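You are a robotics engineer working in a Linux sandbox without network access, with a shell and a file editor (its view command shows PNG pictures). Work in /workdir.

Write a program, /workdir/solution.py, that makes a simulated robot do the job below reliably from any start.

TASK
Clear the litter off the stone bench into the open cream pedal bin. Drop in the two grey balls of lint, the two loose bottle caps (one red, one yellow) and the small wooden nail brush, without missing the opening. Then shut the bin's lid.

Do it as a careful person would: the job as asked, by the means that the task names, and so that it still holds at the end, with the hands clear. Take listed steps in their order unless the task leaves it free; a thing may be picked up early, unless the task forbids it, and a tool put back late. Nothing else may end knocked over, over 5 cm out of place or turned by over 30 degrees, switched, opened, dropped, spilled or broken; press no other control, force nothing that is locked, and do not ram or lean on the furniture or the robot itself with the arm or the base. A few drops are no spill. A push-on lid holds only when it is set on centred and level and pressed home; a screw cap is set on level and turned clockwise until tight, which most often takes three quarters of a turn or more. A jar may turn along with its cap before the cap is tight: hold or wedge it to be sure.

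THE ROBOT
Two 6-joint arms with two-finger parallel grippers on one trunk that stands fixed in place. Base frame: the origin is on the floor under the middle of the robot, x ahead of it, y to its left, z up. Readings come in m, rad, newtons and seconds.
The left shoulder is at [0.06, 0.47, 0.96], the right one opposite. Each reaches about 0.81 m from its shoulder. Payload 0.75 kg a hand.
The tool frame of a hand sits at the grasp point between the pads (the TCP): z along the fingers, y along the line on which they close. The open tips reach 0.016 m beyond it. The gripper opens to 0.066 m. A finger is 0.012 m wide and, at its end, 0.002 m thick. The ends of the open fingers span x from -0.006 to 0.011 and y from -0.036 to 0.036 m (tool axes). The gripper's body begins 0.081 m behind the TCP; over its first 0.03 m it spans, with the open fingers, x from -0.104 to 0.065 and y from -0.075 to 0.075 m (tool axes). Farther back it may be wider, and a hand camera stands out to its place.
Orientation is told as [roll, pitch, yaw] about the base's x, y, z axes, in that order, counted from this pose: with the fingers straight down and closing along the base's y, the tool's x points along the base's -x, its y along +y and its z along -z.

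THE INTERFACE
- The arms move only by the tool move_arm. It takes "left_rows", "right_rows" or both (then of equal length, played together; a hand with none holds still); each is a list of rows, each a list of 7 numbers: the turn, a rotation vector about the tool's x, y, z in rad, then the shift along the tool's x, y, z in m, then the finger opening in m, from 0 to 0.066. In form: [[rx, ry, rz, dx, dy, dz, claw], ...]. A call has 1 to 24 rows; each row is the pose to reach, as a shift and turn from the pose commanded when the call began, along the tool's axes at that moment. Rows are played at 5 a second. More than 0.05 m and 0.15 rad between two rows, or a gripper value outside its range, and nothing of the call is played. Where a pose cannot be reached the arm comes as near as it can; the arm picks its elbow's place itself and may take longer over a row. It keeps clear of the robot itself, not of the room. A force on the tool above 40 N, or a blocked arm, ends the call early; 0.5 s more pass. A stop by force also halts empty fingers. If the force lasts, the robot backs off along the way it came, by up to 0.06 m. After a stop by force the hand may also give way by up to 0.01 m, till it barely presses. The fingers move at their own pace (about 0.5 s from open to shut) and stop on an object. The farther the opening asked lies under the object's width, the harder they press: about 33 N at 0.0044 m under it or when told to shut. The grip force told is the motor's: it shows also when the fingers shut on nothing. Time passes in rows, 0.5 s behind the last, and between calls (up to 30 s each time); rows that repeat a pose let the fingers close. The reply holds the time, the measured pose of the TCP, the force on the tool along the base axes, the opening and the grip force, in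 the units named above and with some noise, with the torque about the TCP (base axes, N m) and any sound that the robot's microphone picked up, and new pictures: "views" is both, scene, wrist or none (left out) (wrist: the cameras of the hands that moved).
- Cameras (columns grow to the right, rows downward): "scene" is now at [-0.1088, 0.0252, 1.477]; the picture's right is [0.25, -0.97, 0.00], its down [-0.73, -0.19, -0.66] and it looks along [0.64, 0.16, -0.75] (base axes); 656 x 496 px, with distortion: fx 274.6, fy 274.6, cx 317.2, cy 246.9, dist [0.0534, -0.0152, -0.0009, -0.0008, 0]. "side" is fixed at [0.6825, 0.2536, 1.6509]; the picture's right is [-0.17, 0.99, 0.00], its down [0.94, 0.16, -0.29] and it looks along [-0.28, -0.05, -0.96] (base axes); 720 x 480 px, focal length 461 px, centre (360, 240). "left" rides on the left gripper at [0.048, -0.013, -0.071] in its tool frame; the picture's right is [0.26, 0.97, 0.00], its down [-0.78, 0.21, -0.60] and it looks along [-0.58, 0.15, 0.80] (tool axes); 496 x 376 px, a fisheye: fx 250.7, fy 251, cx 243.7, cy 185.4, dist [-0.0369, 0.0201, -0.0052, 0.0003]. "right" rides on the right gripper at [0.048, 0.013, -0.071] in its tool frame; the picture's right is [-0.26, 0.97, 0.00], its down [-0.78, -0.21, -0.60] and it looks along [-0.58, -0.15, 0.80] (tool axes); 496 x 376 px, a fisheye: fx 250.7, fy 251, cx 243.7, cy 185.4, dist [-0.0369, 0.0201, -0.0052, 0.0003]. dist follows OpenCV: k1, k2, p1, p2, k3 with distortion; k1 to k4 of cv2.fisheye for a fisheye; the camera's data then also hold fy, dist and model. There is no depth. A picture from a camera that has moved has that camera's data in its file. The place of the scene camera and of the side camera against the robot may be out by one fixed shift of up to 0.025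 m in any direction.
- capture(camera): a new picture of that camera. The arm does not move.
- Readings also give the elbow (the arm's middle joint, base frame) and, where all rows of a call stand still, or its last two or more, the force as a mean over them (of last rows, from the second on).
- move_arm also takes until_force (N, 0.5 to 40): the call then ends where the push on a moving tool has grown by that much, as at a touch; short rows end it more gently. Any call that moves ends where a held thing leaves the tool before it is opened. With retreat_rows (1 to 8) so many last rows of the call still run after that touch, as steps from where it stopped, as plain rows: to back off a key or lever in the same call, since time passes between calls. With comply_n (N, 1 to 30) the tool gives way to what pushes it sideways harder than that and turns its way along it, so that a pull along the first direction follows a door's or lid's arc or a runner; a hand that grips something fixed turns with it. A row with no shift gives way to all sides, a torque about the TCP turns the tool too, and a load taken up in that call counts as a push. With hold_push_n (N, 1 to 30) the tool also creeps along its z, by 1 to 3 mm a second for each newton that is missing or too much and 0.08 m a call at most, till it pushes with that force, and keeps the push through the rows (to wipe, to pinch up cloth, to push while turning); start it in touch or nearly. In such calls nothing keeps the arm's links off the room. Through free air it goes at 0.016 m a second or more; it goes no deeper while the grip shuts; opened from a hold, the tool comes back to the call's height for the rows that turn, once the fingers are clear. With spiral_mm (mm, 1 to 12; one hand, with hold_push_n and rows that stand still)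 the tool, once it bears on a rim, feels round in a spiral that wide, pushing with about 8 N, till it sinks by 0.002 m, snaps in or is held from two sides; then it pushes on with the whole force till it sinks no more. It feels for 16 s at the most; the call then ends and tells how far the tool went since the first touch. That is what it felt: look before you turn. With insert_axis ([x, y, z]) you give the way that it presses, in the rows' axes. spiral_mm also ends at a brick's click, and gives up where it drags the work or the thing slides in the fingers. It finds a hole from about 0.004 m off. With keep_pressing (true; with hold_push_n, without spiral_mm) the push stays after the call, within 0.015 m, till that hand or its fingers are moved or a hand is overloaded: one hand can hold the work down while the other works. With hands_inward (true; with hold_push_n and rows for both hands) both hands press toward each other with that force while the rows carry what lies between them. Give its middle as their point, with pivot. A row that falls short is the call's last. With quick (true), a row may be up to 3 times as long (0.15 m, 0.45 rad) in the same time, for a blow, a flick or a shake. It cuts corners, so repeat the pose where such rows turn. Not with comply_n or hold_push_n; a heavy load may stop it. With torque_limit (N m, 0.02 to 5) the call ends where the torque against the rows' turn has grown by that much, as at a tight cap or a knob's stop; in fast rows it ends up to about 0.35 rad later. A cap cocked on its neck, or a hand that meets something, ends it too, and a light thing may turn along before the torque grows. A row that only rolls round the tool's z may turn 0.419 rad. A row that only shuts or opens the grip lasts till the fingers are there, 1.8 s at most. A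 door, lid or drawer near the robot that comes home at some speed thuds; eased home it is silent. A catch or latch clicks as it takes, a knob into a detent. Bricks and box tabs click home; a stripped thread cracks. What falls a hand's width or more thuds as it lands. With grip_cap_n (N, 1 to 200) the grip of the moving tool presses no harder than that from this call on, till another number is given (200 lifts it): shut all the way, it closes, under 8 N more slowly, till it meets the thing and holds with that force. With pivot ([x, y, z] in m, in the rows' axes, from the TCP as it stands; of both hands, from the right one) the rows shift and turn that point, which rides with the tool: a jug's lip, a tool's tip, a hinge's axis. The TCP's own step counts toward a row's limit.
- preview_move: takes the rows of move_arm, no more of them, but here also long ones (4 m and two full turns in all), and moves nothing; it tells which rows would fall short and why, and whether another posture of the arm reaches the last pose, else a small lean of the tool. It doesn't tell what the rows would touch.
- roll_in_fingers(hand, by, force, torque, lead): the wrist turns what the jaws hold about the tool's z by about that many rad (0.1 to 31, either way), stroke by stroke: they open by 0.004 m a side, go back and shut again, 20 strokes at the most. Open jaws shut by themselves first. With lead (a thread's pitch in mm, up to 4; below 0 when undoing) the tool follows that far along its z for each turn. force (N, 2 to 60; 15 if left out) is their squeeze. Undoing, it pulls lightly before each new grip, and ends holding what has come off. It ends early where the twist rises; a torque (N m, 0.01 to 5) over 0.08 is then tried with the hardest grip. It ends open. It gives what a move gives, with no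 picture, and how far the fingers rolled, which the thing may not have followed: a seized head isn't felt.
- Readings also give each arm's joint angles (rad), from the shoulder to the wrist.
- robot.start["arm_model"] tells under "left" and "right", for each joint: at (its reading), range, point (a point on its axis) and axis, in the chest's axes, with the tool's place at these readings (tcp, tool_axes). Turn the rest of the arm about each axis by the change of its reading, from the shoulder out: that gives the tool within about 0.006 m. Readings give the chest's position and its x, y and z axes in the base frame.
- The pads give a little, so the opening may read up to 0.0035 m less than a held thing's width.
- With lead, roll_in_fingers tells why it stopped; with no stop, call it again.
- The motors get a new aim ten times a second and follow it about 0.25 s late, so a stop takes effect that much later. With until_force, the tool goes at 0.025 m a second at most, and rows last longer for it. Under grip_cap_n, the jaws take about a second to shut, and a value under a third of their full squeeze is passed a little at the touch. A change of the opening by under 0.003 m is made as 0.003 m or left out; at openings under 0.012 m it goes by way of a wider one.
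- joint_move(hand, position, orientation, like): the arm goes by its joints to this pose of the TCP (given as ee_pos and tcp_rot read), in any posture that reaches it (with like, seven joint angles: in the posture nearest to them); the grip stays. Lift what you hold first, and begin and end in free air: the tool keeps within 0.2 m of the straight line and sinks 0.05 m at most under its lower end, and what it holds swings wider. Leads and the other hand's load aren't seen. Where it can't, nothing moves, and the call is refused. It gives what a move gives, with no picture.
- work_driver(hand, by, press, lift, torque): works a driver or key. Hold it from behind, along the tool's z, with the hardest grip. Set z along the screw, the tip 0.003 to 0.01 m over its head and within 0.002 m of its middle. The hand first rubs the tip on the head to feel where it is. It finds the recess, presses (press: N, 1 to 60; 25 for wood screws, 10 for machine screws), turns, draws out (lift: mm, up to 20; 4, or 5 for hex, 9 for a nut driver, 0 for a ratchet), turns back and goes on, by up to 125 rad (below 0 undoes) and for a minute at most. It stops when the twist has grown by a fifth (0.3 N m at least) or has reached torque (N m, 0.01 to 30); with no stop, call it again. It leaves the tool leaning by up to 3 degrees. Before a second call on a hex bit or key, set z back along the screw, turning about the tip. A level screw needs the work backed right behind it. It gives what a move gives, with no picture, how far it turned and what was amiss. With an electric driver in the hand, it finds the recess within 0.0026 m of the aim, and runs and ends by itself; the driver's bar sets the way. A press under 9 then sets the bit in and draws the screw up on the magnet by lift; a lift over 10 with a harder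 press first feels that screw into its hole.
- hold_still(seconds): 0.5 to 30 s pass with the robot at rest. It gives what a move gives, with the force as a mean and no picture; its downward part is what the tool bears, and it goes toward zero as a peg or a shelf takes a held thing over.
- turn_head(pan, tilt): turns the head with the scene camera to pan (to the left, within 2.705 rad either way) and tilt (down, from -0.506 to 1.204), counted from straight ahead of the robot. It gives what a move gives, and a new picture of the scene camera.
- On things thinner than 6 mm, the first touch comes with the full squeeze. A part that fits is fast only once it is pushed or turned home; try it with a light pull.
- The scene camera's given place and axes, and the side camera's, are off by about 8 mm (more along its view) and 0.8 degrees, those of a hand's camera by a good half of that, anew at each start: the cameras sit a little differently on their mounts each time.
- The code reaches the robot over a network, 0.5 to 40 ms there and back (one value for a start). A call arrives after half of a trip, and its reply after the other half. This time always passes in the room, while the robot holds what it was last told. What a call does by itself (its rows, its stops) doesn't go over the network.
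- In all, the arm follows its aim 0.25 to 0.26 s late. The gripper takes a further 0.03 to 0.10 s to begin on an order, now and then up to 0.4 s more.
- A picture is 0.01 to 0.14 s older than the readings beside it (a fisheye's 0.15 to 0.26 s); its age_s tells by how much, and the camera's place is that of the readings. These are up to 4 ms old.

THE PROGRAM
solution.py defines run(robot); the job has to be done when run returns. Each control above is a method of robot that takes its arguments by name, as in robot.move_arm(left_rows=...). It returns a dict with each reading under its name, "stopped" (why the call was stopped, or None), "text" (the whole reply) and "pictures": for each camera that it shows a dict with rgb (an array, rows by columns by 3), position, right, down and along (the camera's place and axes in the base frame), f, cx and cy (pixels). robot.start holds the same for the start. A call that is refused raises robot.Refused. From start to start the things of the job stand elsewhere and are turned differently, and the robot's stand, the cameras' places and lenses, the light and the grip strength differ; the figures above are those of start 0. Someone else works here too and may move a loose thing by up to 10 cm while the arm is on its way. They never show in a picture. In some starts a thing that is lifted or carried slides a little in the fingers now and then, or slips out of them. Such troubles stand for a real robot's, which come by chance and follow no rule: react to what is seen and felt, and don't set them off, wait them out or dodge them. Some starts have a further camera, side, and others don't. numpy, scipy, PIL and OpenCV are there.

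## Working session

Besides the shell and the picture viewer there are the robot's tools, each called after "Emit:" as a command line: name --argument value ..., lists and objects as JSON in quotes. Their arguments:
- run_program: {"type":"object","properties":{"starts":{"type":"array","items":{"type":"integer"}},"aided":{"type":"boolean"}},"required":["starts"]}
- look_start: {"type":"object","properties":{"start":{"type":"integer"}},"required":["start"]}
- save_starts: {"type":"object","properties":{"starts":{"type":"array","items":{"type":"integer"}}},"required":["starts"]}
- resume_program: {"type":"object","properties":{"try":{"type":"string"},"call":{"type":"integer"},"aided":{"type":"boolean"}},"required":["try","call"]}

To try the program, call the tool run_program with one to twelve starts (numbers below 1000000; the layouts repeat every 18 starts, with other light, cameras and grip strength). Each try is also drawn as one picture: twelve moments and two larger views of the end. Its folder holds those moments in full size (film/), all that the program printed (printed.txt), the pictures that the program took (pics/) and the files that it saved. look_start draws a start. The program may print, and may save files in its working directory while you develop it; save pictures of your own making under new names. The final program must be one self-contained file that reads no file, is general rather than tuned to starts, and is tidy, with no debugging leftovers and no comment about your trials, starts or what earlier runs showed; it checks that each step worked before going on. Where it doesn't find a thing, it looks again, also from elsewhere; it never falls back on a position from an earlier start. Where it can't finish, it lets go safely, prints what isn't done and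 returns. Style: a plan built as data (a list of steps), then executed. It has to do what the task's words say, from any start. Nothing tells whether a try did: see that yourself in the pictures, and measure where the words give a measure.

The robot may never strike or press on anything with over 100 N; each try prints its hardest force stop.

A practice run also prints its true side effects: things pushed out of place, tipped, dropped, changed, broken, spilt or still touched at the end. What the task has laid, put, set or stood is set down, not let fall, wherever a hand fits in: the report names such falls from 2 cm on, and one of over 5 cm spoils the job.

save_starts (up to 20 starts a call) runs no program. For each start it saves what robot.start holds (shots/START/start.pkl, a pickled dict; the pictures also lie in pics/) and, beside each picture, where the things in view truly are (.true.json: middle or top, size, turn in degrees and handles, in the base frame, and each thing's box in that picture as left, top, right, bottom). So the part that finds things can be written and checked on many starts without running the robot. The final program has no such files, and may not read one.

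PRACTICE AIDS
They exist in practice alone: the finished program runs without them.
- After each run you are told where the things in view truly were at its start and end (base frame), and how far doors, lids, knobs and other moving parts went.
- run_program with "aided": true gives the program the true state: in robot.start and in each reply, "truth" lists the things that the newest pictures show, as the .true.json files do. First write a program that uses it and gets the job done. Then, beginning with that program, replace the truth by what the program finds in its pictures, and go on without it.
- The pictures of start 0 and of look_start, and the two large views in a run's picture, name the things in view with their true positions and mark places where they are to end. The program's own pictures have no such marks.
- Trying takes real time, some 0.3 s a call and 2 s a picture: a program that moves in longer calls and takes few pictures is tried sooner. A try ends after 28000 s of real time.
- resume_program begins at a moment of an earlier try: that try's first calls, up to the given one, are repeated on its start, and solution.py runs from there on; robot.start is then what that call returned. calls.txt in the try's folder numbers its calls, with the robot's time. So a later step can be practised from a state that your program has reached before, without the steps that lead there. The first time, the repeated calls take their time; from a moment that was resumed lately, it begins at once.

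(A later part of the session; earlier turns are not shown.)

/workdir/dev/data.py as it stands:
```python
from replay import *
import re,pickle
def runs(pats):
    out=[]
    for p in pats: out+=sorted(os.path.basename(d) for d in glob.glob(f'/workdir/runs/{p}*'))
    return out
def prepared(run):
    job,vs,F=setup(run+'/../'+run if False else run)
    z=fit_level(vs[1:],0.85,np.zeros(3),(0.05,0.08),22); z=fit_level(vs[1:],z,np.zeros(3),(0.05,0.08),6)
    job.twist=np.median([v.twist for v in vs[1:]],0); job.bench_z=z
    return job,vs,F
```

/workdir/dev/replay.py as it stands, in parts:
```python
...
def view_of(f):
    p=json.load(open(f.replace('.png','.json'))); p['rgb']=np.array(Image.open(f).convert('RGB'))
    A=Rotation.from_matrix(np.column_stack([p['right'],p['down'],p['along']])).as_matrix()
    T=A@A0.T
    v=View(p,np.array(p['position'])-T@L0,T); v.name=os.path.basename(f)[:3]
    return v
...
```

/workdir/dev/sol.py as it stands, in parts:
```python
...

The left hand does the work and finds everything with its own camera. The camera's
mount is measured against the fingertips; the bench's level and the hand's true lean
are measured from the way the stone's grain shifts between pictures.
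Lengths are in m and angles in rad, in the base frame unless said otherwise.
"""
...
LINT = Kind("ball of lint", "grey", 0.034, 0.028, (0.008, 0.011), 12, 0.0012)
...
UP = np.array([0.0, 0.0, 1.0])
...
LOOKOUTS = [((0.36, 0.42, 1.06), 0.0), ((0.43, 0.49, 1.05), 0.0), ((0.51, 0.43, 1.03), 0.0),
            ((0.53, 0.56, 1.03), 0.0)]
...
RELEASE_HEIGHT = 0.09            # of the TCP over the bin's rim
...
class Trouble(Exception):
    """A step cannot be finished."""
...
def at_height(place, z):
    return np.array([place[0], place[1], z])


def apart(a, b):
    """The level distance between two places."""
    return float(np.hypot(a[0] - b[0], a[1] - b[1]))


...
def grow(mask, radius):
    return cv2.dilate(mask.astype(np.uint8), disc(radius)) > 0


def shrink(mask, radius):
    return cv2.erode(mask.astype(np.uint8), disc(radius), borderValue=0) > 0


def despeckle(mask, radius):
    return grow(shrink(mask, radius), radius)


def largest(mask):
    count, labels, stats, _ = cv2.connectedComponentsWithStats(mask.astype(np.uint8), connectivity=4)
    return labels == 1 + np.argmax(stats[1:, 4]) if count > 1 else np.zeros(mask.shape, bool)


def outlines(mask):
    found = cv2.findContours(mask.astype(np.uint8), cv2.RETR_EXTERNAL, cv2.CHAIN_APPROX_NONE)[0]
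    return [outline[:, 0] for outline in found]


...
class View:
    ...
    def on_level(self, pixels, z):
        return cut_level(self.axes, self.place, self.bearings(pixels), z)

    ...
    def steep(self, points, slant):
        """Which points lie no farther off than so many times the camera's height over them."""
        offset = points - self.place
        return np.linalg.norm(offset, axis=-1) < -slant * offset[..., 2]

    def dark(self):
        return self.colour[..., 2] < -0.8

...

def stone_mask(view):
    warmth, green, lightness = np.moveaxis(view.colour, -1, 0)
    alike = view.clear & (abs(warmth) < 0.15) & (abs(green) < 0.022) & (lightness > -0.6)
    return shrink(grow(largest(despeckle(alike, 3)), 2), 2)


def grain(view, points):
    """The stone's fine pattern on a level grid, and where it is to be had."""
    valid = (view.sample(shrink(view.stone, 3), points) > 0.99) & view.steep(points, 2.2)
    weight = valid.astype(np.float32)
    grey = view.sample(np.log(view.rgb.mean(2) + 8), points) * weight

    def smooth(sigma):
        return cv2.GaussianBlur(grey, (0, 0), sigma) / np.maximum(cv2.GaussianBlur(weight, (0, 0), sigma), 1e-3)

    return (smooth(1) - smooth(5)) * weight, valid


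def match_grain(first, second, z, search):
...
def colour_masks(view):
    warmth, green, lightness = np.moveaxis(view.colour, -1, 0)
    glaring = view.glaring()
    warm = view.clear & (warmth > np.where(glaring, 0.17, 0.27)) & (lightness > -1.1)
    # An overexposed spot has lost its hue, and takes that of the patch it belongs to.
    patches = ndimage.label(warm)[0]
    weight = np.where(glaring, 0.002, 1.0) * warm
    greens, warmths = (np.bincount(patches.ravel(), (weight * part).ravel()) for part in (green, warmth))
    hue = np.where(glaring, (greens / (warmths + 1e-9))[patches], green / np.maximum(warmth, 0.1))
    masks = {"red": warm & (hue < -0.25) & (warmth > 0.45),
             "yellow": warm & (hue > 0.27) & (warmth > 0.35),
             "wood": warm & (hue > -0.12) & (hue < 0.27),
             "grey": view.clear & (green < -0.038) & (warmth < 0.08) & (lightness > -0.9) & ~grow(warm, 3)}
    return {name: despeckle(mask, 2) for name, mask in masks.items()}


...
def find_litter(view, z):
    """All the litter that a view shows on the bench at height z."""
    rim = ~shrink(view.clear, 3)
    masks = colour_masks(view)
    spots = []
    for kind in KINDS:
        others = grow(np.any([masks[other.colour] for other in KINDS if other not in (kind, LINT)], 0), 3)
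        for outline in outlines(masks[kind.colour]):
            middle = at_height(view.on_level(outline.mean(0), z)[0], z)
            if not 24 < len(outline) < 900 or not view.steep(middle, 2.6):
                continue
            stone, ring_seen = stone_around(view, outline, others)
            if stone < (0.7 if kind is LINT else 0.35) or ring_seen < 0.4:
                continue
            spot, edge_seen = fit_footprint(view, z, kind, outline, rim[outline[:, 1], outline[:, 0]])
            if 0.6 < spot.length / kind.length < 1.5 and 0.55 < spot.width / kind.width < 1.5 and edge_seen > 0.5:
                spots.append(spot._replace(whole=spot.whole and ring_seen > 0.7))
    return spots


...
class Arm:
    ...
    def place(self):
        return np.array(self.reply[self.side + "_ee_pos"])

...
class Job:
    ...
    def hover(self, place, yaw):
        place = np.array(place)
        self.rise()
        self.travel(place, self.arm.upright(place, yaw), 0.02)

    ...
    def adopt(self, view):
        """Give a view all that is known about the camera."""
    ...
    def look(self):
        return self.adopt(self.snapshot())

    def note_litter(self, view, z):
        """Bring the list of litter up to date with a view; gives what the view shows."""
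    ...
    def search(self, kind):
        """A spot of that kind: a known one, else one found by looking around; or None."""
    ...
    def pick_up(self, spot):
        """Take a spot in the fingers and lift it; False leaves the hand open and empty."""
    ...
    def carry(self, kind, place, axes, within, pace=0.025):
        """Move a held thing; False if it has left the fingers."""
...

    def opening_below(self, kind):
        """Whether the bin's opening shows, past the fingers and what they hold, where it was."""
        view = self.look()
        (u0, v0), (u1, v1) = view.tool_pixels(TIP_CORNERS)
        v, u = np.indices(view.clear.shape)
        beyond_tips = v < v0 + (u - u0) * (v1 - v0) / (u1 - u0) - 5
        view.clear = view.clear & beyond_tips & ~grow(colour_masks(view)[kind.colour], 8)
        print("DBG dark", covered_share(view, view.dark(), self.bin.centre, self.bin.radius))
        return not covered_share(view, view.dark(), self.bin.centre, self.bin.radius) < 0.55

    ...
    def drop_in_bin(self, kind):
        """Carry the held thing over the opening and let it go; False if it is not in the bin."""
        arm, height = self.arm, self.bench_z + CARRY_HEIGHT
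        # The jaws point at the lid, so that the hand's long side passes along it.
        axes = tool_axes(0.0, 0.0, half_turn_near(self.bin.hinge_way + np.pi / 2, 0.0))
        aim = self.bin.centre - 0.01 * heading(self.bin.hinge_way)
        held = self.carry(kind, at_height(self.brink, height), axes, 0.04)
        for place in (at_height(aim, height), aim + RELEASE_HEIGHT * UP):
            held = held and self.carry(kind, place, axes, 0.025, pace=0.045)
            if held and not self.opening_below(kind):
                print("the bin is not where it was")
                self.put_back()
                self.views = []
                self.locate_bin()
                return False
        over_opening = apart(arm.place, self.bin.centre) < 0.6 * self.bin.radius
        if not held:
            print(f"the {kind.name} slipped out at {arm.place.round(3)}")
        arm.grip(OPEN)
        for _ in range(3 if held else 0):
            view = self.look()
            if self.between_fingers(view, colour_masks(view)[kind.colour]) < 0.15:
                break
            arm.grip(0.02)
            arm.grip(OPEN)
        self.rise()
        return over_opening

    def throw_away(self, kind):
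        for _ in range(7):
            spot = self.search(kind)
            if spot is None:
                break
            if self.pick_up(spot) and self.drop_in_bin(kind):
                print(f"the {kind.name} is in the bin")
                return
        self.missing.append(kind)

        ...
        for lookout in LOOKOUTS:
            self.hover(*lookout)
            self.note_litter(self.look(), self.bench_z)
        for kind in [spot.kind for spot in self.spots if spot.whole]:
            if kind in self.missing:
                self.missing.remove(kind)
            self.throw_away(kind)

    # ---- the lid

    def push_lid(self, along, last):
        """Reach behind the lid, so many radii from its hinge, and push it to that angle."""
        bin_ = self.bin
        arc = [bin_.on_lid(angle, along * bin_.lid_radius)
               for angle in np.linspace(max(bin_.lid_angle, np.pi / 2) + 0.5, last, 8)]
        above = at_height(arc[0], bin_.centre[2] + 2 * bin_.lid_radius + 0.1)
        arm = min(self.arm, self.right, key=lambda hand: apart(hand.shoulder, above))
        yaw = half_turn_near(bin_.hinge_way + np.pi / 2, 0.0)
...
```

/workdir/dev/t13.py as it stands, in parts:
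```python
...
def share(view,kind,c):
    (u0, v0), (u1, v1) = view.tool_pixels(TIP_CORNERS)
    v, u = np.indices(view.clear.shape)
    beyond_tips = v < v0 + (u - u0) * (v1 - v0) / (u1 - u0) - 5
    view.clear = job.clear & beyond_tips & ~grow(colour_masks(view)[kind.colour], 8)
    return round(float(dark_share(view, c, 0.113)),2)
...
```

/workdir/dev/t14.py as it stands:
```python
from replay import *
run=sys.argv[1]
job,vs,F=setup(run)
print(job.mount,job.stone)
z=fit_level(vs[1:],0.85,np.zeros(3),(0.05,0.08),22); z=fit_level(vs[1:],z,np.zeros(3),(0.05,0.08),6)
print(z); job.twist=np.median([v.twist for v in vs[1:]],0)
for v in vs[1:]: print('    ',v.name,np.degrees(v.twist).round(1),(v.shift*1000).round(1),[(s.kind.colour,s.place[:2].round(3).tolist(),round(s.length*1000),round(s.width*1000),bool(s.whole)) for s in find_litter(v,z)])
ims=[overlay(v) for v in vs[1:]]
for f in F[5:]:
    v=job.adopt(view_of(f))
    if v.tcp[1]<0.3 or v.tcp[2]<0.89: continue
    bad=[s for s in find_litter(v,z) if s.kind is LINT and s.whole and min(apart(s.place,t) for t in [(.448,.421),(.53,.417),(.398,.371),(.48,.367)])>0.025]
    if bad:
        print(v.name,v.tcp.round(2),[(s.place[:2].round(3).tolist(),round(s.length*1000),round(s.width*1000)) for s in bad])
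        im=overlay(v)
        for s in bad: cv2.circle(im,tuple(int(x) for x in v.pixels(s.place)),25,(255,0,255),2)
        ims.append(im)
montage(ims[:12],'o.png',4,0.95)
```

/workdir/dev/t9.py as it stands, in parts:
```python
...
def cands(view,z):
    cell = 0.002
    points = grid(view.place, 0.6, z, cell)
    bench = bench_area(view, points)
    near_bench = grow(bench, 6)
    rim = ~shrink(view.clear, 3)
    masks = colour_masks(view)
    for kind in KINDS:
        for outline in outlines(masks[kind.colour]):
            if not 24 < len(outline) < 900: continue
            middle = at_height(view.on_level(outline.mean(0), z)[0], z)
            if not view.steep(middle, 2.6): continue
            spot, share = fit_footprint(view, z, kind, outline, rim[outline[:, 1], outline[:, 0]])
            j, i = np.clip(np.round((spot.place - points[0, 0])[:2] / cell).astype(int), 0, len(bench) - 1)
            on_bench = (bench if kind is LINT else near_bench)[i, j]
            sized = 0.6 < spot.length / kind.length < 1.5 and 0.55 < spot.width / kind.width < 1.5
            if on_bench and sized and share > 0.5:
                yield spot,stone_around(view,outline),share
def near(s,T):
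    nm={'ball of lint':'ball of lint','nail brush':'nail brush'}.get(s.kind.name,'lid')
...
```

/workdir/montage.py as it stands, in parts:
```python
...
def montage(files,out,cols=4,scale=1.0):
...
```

```bash
cd /workdir && ls runs; cd dev && python t14.py 009_start105 && ls; cp o.png /workdir/o.png 2>/dev/null; pwd
```

```text
002_start0
003_start13
006_start11
006_start14
006_start22
006_start34
006_start47
006_start5
007_start100
008_start100
008_start101
009_start102
009_start103
009_start104
009_start105
009_start106
009_start107
[-0.0071  0.0056  0.0028] [-0.0195  0.0479  5.2099]
0.8437783389338002
     008 [ 6.3 -0.6 -1.8] [1.4 1.  0.4] [('grey', [0.486, 0.364], 36, 26, True), ('grey', [0.346, 0.702], 38, 19, True), ('grey', [0.402, 0.366], 35, 24, True), ('grey', [0.345, 0.506], 33, 19, True), ('red', [0.402, 0.446], 34, 33, True), ('wood', [0.66, 0.344], 97, 34, True)]
     011 [ 6.3  0.7 -1.7] [-1.4  1.3  0.2] [('grey', [0.348, 0.854], 39, 24, True), ('grey', [0.485, 0.365], 32, 25, False), ('grey', [0.402, 0.367], 35, 24, True), ('red', [0.403, 0.447], 34, 33, True)]
     015 [ 6.3 -0.2 -1.6] [ 1.3 -1.5 -0.7] [('grey', [0.486, 0.364], 37, 25, True), ('yellow', [0.495, 0.446], 49, 45, True), ('wood', [0.662, 0.347], 95, 32, False)]
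     018 [ 6.1  1.4 -1.2] [-1.4 -0.8  0.2] [('grey', [0.486, 0.366], 36, 22, False)]
039 [0.4  0.36 0.91] [([0.463, 0.298], 35, 30)]
075 [0.48 0.36 0.94] [([0.559, 0.283], 43, 38)]
079 [0.48 0.36 0.91] [([0.543, 0.303], 46, 40)]
112 [0.4  0.45 0.91] [([0.349, 0.545], 49, 26)]
173 [0.36 0.42 1.07] [([0.339, 0.708], 41, 23), ([0.34, 0.507], 38, 20)]
206 [0.36 0.42 1.06] [([0.34, 0.709], 40, 22), ([0.341, 0.508], 37, 21)]
209 [0.43 0.49 1.06] [([0.35, 0.851], 39, 25)]
225 [0.35 0.85 0.98] [([0.364, 0.987], 32, 19), ([0.364, 0.829], 28, 17)]
246 [0.36 0.42 1.06] [([0.337, 0.701], 43, 24), ([0.338, 0.503], 40, 22)]
255 [0.34 0.7  0.98] [([0.354, 0.7], 48, 22)]
258 [0.35 0.7  0.94] [([0.356, 0.696], 32, 16)]
262 [0.35 0.69 0.91] [([0.35, 0.681], 37, 20)]
268 [0.35 0.68 0.99] [([0.359, 0.844], 32, 19), ([0.362, 0.681], 31, 17)]
276 [0.35 0.63 0.98] [([0.355, 0.648], 41, 20)]
281 [0.35 0.65 0.94] [([0.352, 0.654], 39, 19)]
284 [0.35 0.65 0.91] [([0.346, 0.647], 44, 22)]
301 [0.36 0.42 1.05] [([0.338, 0.699], 38, 21), ([0.339, 0.503], 37, 21)]
310 [0.34 0.7  0.98] [([0.354, 0.699], 47, 23)]
319 [0.35 0.7  0.98] [([0.36, 0.704], 34, 18)]
323 [0.36 0.7  0.94] [([0.358, 0.701], 29, 16)]
326 [0.35 0.7  0.91] [([0.352, 0.689], 35, 20)]
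330 [0.35 0.69 0.94] [([0.352, 0.683], 43, 28)]
344 [0.36 0.42 1.06] [([0.338, 0.705], 42, 23), ([0.339, 0.506], 39, 23)]
354 [0.34 0.71 0.98] [([0.354, 0.704], 48, 24)]
357 [0.35 0.7  0.94] [([0.355, 0.699], 34, 17)]
360 [0.35 0.7  0.91] [([0.35, 0.684], 38, 19)]
366 [0.35 0.68 0.99] [([0.357, 0.687], 40, 19)]
369 [0.36 0.69 0.94] [([0.357, 0.687], 33, 17)]
382 [0.36 0.42 1.06] [([0.339, 0.703], 45, 24), ([0.339, 0.506], 38, 25)]
391 [0.34 0.7  0.98] [([0.355, 0.702], 47, 25)]
400 [0.35 0.7  0.98] [([0.361, 0.706], 34, 20)]
408 [0.35 0.65 0.98] [([0.355, 0.659], 44, 20)]
412 [0.35 0.66 0.94] [([0.353, 0.663], 36, 16)]
421 [0.35 0.66 0.98] [([0.358, 0.828], 32, 17), ([0.362, 0.668], 29, 18)]
430 [0.35 0.62 0.98] [([0.353, 0.637], 44, 19)]
434 [0.35 0.64 0.94] [([0.351, 0.645], 41, 19)]
437 [0.35 0.64 0.91] [([0.346, 0.641], 43, 26)]
446 [0.34 0.64 0.99] [([0.352, 0.652], 49, 23)]
452 [0.35 0.65 0.98] [([0.356, 0.664], 39, 18)]
456 [0.36 0.66 0.94] [([0.354, 0.667], 35, 17)]
459 [0.35 0.66 0.91] [([0.348, 0.661], 42, 25)]
468 [0.35 0.66 0.99] [([0.355, 0.668], 43, 20)]
471 [0.35 0.67 0.94] [([0.355, 0.671], 36, 17)]
474 [0.35 0.67 0.91] [([0.349, 0.664], 40, 25)]
479 [0.35 0.66 0.95] [([0.35, 0.66], 48, 23)]
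483 [0.35 0.66 0.91] [([0.347, 0.653], 47, 30)]
487 [0.34 0.65 0.95] [([0.348, 0.65], 51, 26)]
491 [0.34 0.65 0.91] [([0.346, 0.646], 46, 29)]
503 [0.34 0.64 0.99] [([0.352, 0.655], 47, 23)]
506 [0.35 0.65 0.94] [([0.353, 0.659], 38, 18)]
base.py
data.py
o.png
offline.py
replay.py
show.py
sol.py
t1.py
t10.py
t11.py
t12.py
t13.py
t14.py
t15.py
t2.py
t3.py
t4.py
t5.py
t6.py
t7.py
t8.py
t9.py
tail.py
v1.py
v2.py
v3.py
/workdir/dev
```

View /workdir/o.png

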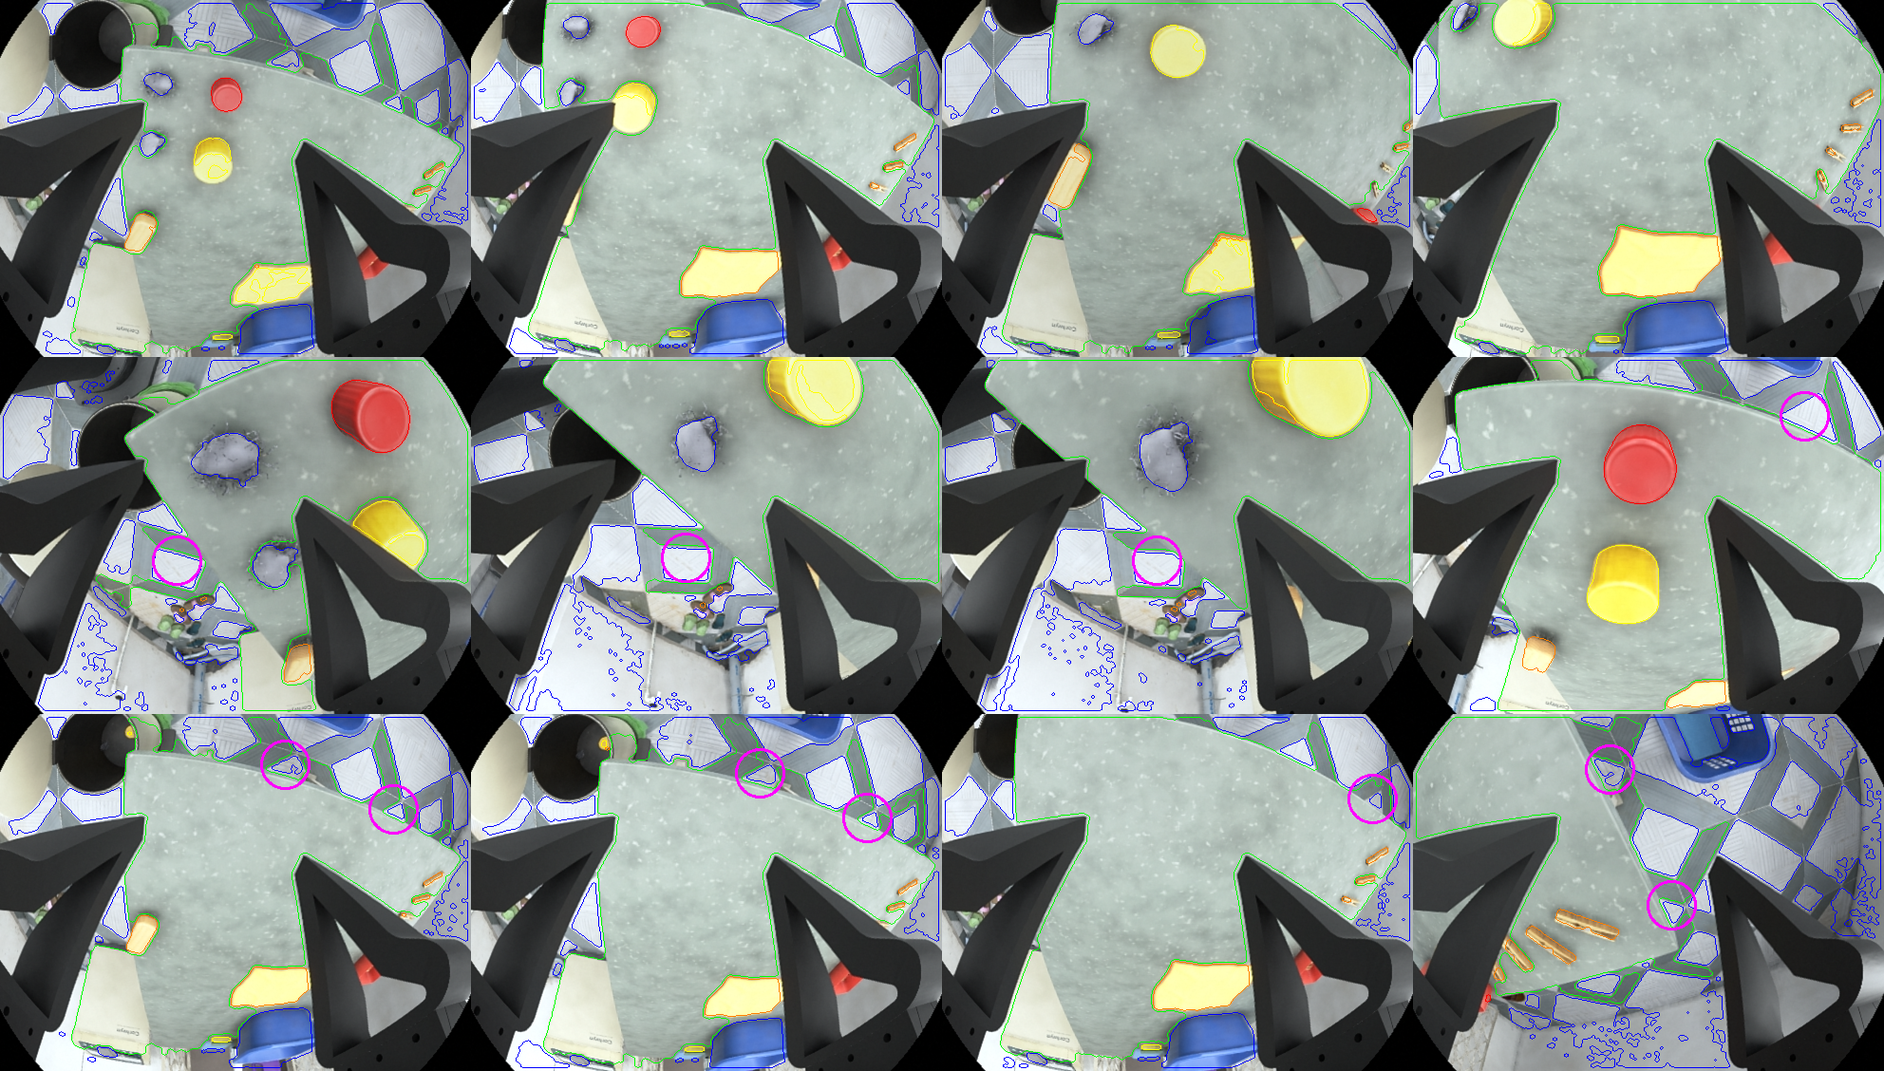

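```bash
cd /workdir/dev && cat > t16.py <<'EOF'
from data import *
import sol
def stone_mask2(view, thr=0.035):
    warmth, green, lightness = np.moveaxis(view.colour, -1, 0)
    alike = view.clear & (abs(warmth) < 0.15) & (abs(green) < 0.022) & (lightness > -0.6)
    soft = cv2.medianBlur(lightness, 5)
    slope = np.hypot(cv2.Sobel(soft, -1, 1, 0), cv2.Sobel(soft, -1, 0, 1)) / 8
    core = largest(despeckle(alike & (slope < thr), 3))
    return alike, slope, core
ims=[]
for run,names in (('009_start105',['008','039','075','112','173','225']),('009_start104',None),('009_start102',None)):
    job,vs,F=prepared(run)
    sel=[f for f in F if os.path.basename(f)[:3] in names] if names else [F[1],F[9],F[10]]
    for f in sel:
        v=job.adopt(view_of(f))
        alike,slope,core=stone_mask2(v,0.02)
        im=v.rgb.copy(); im[slope>0.02]=(255,0,0); im[slope>0.035]=(255,255,0)
        im[core]=(im[core]*0.6+np.array([0,100,0])).astype(np.uint8)
        ims.append(im)
montage(ims,'/workdir/o.png',4,0.95)
EOF
python t16.py
```

```text
(no output)
```

View /workdir/o.png

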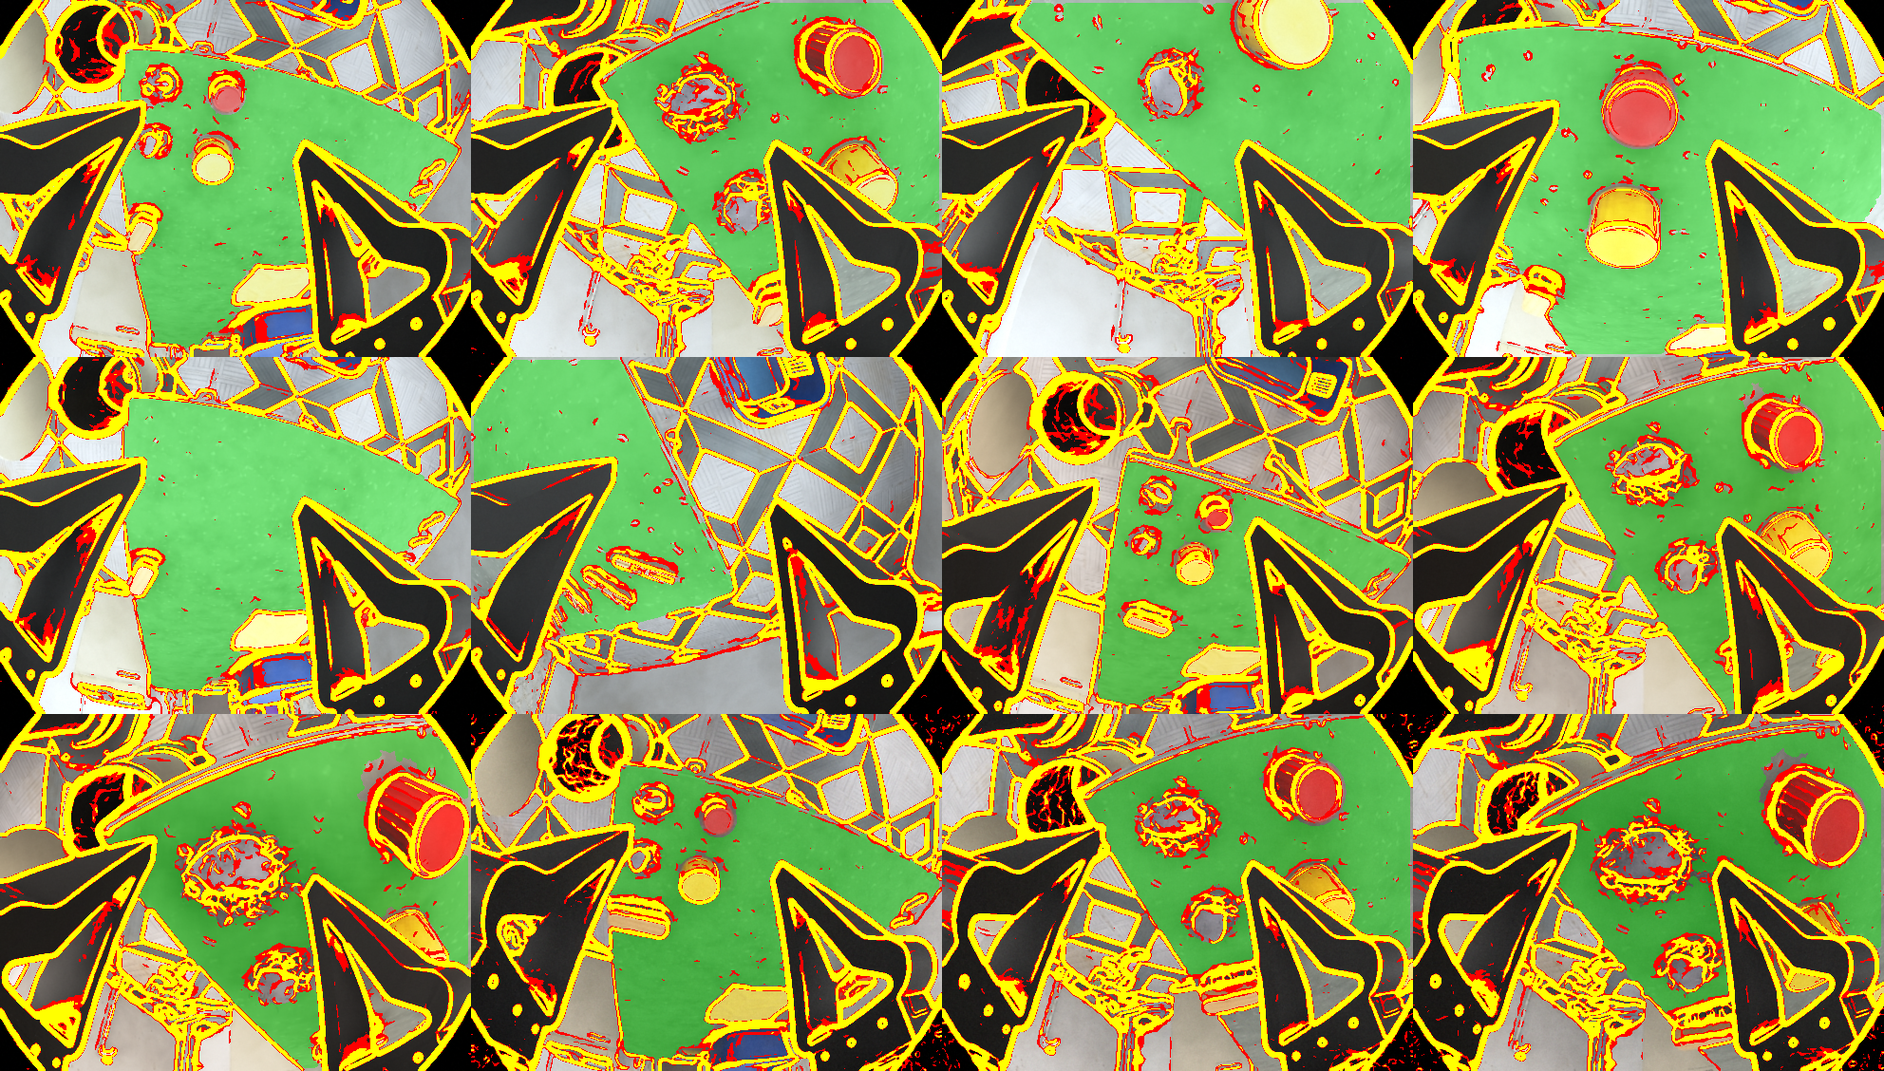

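```bash
cd /workdir/dev && cat > t17.py <<'EOF'
from data import *
import sol
from multiprocessing import Pool
def core_of(view, thr=0.02):
    warmth, green, lightness = np.moveaxis(view.colour, -1, 0)
    alike = view.clear & (abs(warmth) < 0.15) & (abs(green) < 0.022) & (lightness > -0.6)
    soft = cv2.medianBlur(lightness, 5)
    slope = np.hypot(cv2.Sobel(soft, -1, 1, 0), cv2.Sobel(soft, -1, 0, 1)) / 8
    return largest(despeckle(alike & (slope < thr), 3))
def work(run):
    job,vs,F=prepared(run); z=job.bench_z; out=[]
    for f in F[1:]:
        v=job.adopt(view_of(f))
        if v.tcp[1]<0.3 or v.tcp[2]<0.89: continue
        core=core_of(v)
        if not core.any(): continue
        flat=v.on_level(np.concatenate(outlines(core)),z)
        flat=flat[v.steep(np.column_stack([flat,np.full(len(flat),z)]),4)]
        hull=cv2.convexHull(np.float32(flat))
        for s in find_litter(v,z):
            d=cv2.pointPolygonTest(hull,tuple(s.place[:2]),True)
            true=s.kind is not LINT or min(apart(s.place,t) for t in [(.448,.421),(.53,.417),(.398,.371),(.48,.367)])<0.025
            out.append((run,v.name,s.kind.colour,bool(true),bool(s.whole),round(d*1000),s.place[:2].round(3).tolist()))
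    return out
with Pool(8) as p: R=sum(p.map(work,runs(['008','009'])),[])
for k in ('grey','red','yellow','wood'):
    d=sorted((r for r in R if r[2]==k and r[3]),key=lambda r:r[5]); print(k,len(d)); [print('   ',x) for x in d[:5]]
d=sorted((r for r in R if not r[3]),key=lambda r:-r[5]); print('false',len(d)); [print('   ',x) for x in d[:15]]
EOF
nproc; time python t17.py
```

```text
2
grey 122
    ('009_start102', '019', 'grey', True, False, -3, [0.485, 0.369])
    ('009_start105', '018', 'grey', True, False, 6, [0.489, 0.368])
    ('008_start101', '018', 'grey', True, True, 8, [0.485, 0.372])
    ('008_start100', '015', 'grey', True, False, 9, [0.451, 0.421])
    ('009_start107', '018', 'grey', True, False, 10, [0.486, 0.371])
red 68
    ('008_start100', '015', 'red', True, True, 29, [0.45, 0.499])
    ('008_start100', '039', 'red', True, True, 33, [0.45, 0.5])
    ('008_start100', '008', 'red', True, True, 34, [0.448, 0.497])
    ('009_start104', '032', 'red', True, True, 34, [0.451, 0.496])
    ('009_start104', '036', 'red', True, True, 34, [0.451, 0.496])
yellow 123
    ('009_start105', '079', 'yellow', True, False, 25, [0.49, 0.451])
    ('009_start102', '019', 'yellow', True, False, 29, [0.493, 0.448])
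    ('009_start105', '075', 'yellow', True, False, 35, [0.487, 0.448])
    ('008_start101', '018', 'yellow', True, True, 42, [0.493, 0.452])
    ('009_start102', '074', 'yellow', True, True, 42, [0.49, 0.449])
wood 123
    ('009_start105', '032', 'wood', True, False, -28, [0.655, 0.352])
    ('009_start105', '036', 'wood', True, False, -27, [0.658, 0.355])
    ('009_start105', '169', 'wood', True, False, -12, [0.66, 0.35])
    ('009_start103', '173', 'wood', True, True, -11, [0.754, 0.486])
    ('009_start102', '040', 'wood', True, False, -9, [0.582, 0.363])
false 86
    ('009_start105', '079', 'grey', False, True, -3, [0.543, 0.303])
    ('009_start105', '039', 'grey', False, True, -6, [0.463, 0.298])
    ('009_start105', '075', 'grey', False, True, -7, [0.559, 0.283])
    ('009_start105', '112', 'grey', False, True, -9, [0.349, 0.545])
    ('009_start105', '421', 'grey', False, True, -10, [0.358, 0.828])
    ('009_start105', '008', 'grey', False, True, -11, [0.34, 0.7])
    ('009_start105', '011', 'grey', False, True, -11, [0.35, 0.852])
    ('009_start105', '268', 'grey', False, True, -11, [0.359, 0.844])
    ('009_start105', '173', 'grey', False, True, -12, [0.339, 0.708])
    ('009_start105', '206', 'grey', False, True, -12, [0.34, 0.709])
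    ('009_start105', '209', 'grey', False, True, -12, [0.35, 0.851])
    ('009_start105', '225', 'grey', False, True, -12, [0.364, 0.987])
    ('009_start105', '246', 'grey', False, True, -12, [0.337, 0.701])
    ('009_start105', '344', 'grey', False, True, -12, [0.338, 0.705])
    ('009_start105', '382', 'grey', False, True, -12, [0.339, 0.703])
real	0m24.345s
user	0m43.539s
sys	0m2.148s
```

```bash
cd /workdir/dev && cp sol.py sol_v9.py && python - <<'EOF'
s=open('sol.py').read()
s=s.replace('''def stone_mask(view):
    warmth, green, lightness = np.moveaxis(view.colour, -1, 0)
    alike = view.clear & (abs(warmth) < 0.15) & (abs(green) < 0.022) & (lightness > -0.6)
    return shrink(grow(largest(despeckle(alike, 3)), 2), 2)
''','''def stone_mask(view):
    warmth, green, lightness = np.moveaxis(view.colour, -1, 0)
    alike = view.clear & (abs(warmth) < 0.15) & (abs(green) < 0.022) & (lightness > -0.6)
    return shrink(grow(largest(despeckle(alike, 3)), 2), 2)


def bench_outline(view, z):
    """The convex outline of the bench top as far as a view shows it, or None. The floor
    can have the stone's colour, but a sharp edge parts the two."""
    lightness = cv2.medianBlur(view.colour[..., 2], 5)
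    slope = np.hypot(cv2.Sobel(lightness, -1, 1, 0), cv2.Sobel(lightness, -1, 0, 1)) / 8
    top = outlines(largest(despeckle(view.stone & (slope < 0.02), 3)))
    if not top:
        return None
    flat = view.on_level(top[0], z)
    flat = flat[view.steep(np.column_stack([flat, np.full(len(flat), z)]), 4.0)]
    return cv2.convexHull(np.float32(flat)) if len(flat) > 20 else None
''')
s=s.replace('''             "yellow": warm & (hue > 0.27) & (warmth > 0.35),
             "wood": warm & (hue > -0.12) & (hue < 0.27),''','''             "yellow": warm & (hue > 0.22),
             "wood": warm & (hue > -0.12) & (hue < 0.22),''')
s=s.replace('''    rim = ~shrink(view.clear, 3)
    masks = colour_masks(view)
    spots = []
''','''    bench = bench_outline(view, z)
    if bench is None:
        return []
    rim = ~shrink(view.clear, 3)
    masks = colour_masks(view)
    spots = []
''')
s=s.replace('''            if 0.6 < spot.length / kind.length < 1.5 and 0.55 < spot.width / kind.width < 1.5 and edge_seen > 0.5:
''','''            sized = 0.6 < spot.length / kind.length < 1.5 and 0.55 < spot.width / kind.width < 1.5
            inside = cv2.pointPolygonTest(bench, tuple(spot.place[:2]), True)
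            if sized and edge_seen > 0.5 and inside > (0.002 if kind is LINT else -0.04):
''')
open('sol.py','w').write(s)
EOF
cat > t18.py <<'EOF'
from data import *
import sol, sol_v9
from multiprocessing import Pool
def work(run):
    job,vs,F=prepared(run); z=job.bench_z; out=[]
    for f in F[1:]:
        v=job.adopt(view_of(f))
        if v.tcp[1]<0.3 or v.tcp[2]<0.89: continue
        a=find_litter(v,z); b=sol_v9.find_litter(v,z)
        f=lambda s:(s.kind.colour,s.place[:2].round(3).tolist(),round(s.length*1000),round(s.width*1000),bool(s.whole))
        for s in a:
            m=[t for t in b if t.kind.name==s.kind.name and apart(t.place,s.place)<0.02]
            if not m: out.append((run,v.name,'new',f(s)))
            elif apart(m[0].place,s.place)>0.002: out.append((run,v.name,'moved',f(s),f(m[0])))
        for s in b:
            if not [t for t in a if t.kind.name==s.kind.name and apart(t.place,s.place)<0.02]:
                true=s.kind.colour!='grey' or min(apart(s.place,t) for t in [(.448,.421),(.53,.417),(.398,.371),(.48,.367)])<0.025
                if true: out.append((run,v.name,'lost',f(s)))
        for s in a:
            if s.kind is LINT and min(apart(s.place,t) for t in [(.448,.421),(.53,.417),(.398,.371),(.48,.367)])>0.025: out.append((run,v.name,'FALSE',f(s)))
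    return out
with Pool(2) as p: R=sum(p.map(work,runs(['008','009'])),[])
for r in R: print(*r)
EOF
python t18.py
```

```text
008_start100 036 moved ('yellow', [0.539, 0.506], 53, 42, False) ('yellow', [0.541, 0.503], 51, 50, False)
008_start100 099 lost ('wood', [0.838, 0.659], 108, 28, False)
008_start101 039 lost ('yellow', [0.487, 0.449], 46, 36, False)
009_start102 019 lost ('grey', [0.485, 0.369], 37, 21, False)
009_start102 040 moved ('yellow', [0.484, 0.455], 48, 34, False) ('yellow', [0.486, 0.453], 45, 37, False)
009_start103 040 lost ('yellow', [0.542, 0.503], 51, 42, False)
009_start105 008 new ('yellow', [0.485, 0.446], 47, 45, True)
009_start105 011 new ('yellow', [0.495, 0.446], 51, 49, False)
009_start105 018 new ('yellow', [0.497, 0.451], 51, 48, False)
009_start105 032 moved ('yellow', [0.487, 0.45], 50, 48, False) ('yellow', [0.485, 0.45], 43, 43, False)
009_start105 071 new ('yellow', [0.488, 0.447], 52, 49, False)
009_start105 169 lost ('wood', [0.776, 0.62], 114, 27, False)
009_start107 011 moved ('yellow', [0.491, 0.451], 51, 49, True) ('yellow', [0.489, 0.452], 49, 40, True)
009_start107 018 new ('yellow', [0.491, 0.451], 54, 47, False)
009_start107 041 moved ('yellow', [0.486, 0.448], 50, 41, False) ('yellow', [0.489, 0.446], 43, 42, False)
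```

```bash
cd /workdir/dev && python - <<'EOF'
s=open('sol.py').read()
s=s.replace('''The left hand does the work and finds everything with its own camera. The camera's
mount is measured against the fingertips; the bench's level and the hand's true lean
are measured from the way the stone's grain shifts between pictures.
''','''The left hand moves the litter and finds everything with its own camera; the hand
nearer to the lid tips it shut. The camera's mount is measured against the fingertips;
the bench's level and the hand's true lean are measured from the way the stone's grain
shifts between pictures.
''')
s=s.replace('''    def opening_below(self, kind):
        """Whether the bin's opening shows, past the fingers and what they hold, where it was."""
''','''    def opening_below(self, kind, share):
        """Whether so much of the bin's opening as shows past the fingers and what they hold
        is dark, at the least in that share."""
''')
s=s.replace('''view.dark(), self.bin.centre, self.bin.radius) < 0.55''','''view.dark(), self.bin.centre, self.bin.radius) < share''')
s=s.replace('''        for place in (at_height(aim, height), aim + RELEASE_HEIGHT * UP):
            held = held and self.carry(kind, place, axes, 0.025, pace=0.045)
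            if held and not self.opening_below(kind):''','''        for place, share in ((at_height(aim, height), 0.3), (aim + RELEASE_HEIGHT * UP, 0.6)):
            held = held and self.carry(kind, place, axes, 0.025, pace=0.045)
            if held and not self.opening_below(kind, share):''')
old=s[s.index('    def throw_away(self, kind):'):s.index('    # ---- the lid\n')]
new='''    def move_to_bin(self, kind):
        """Find one thing of that kind and get it into the bin; False if that fails."""
        for _ in range(7):
            spot = self.search(kind)
            if spot is None:
                break
            if self.pick_up(spot) and self.drop_in_bin(kind):
                print(f"the {kind.name} is in the bin")
                return True
        return False

    def throw_away(self, kind):
        if not self.move_to_bin(kind):
            self.missing.append(kind)

    def litter_left(self):
        self.spots = []
        for lookout in LOOKOUTS:
            self.hover(*lookout)
            self.note_litter(self.look(), self.bench_z)
        return [spot.kind for spot in self.spots if spot.whole]

    def check_bench(self):
        """Look the bench over once more and throw away what is still there."""
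        left = self.litter_left()
        for kind in left:
            if self.move_to_bin(kind) and kind in self.missing:
                self.missing.remove(kind)
        if left and any(kind in self.missing for kind in self.litter_left()):
            raise Trouble("some litter stays on it")

'''
s=s.replace(old,new)
open('sol.py','w').write(s)
EOF
cd /workdir && cat dev/sol.py dev/tail.py > solution.py && python -c "import solution"
```

```text
(no output)
```

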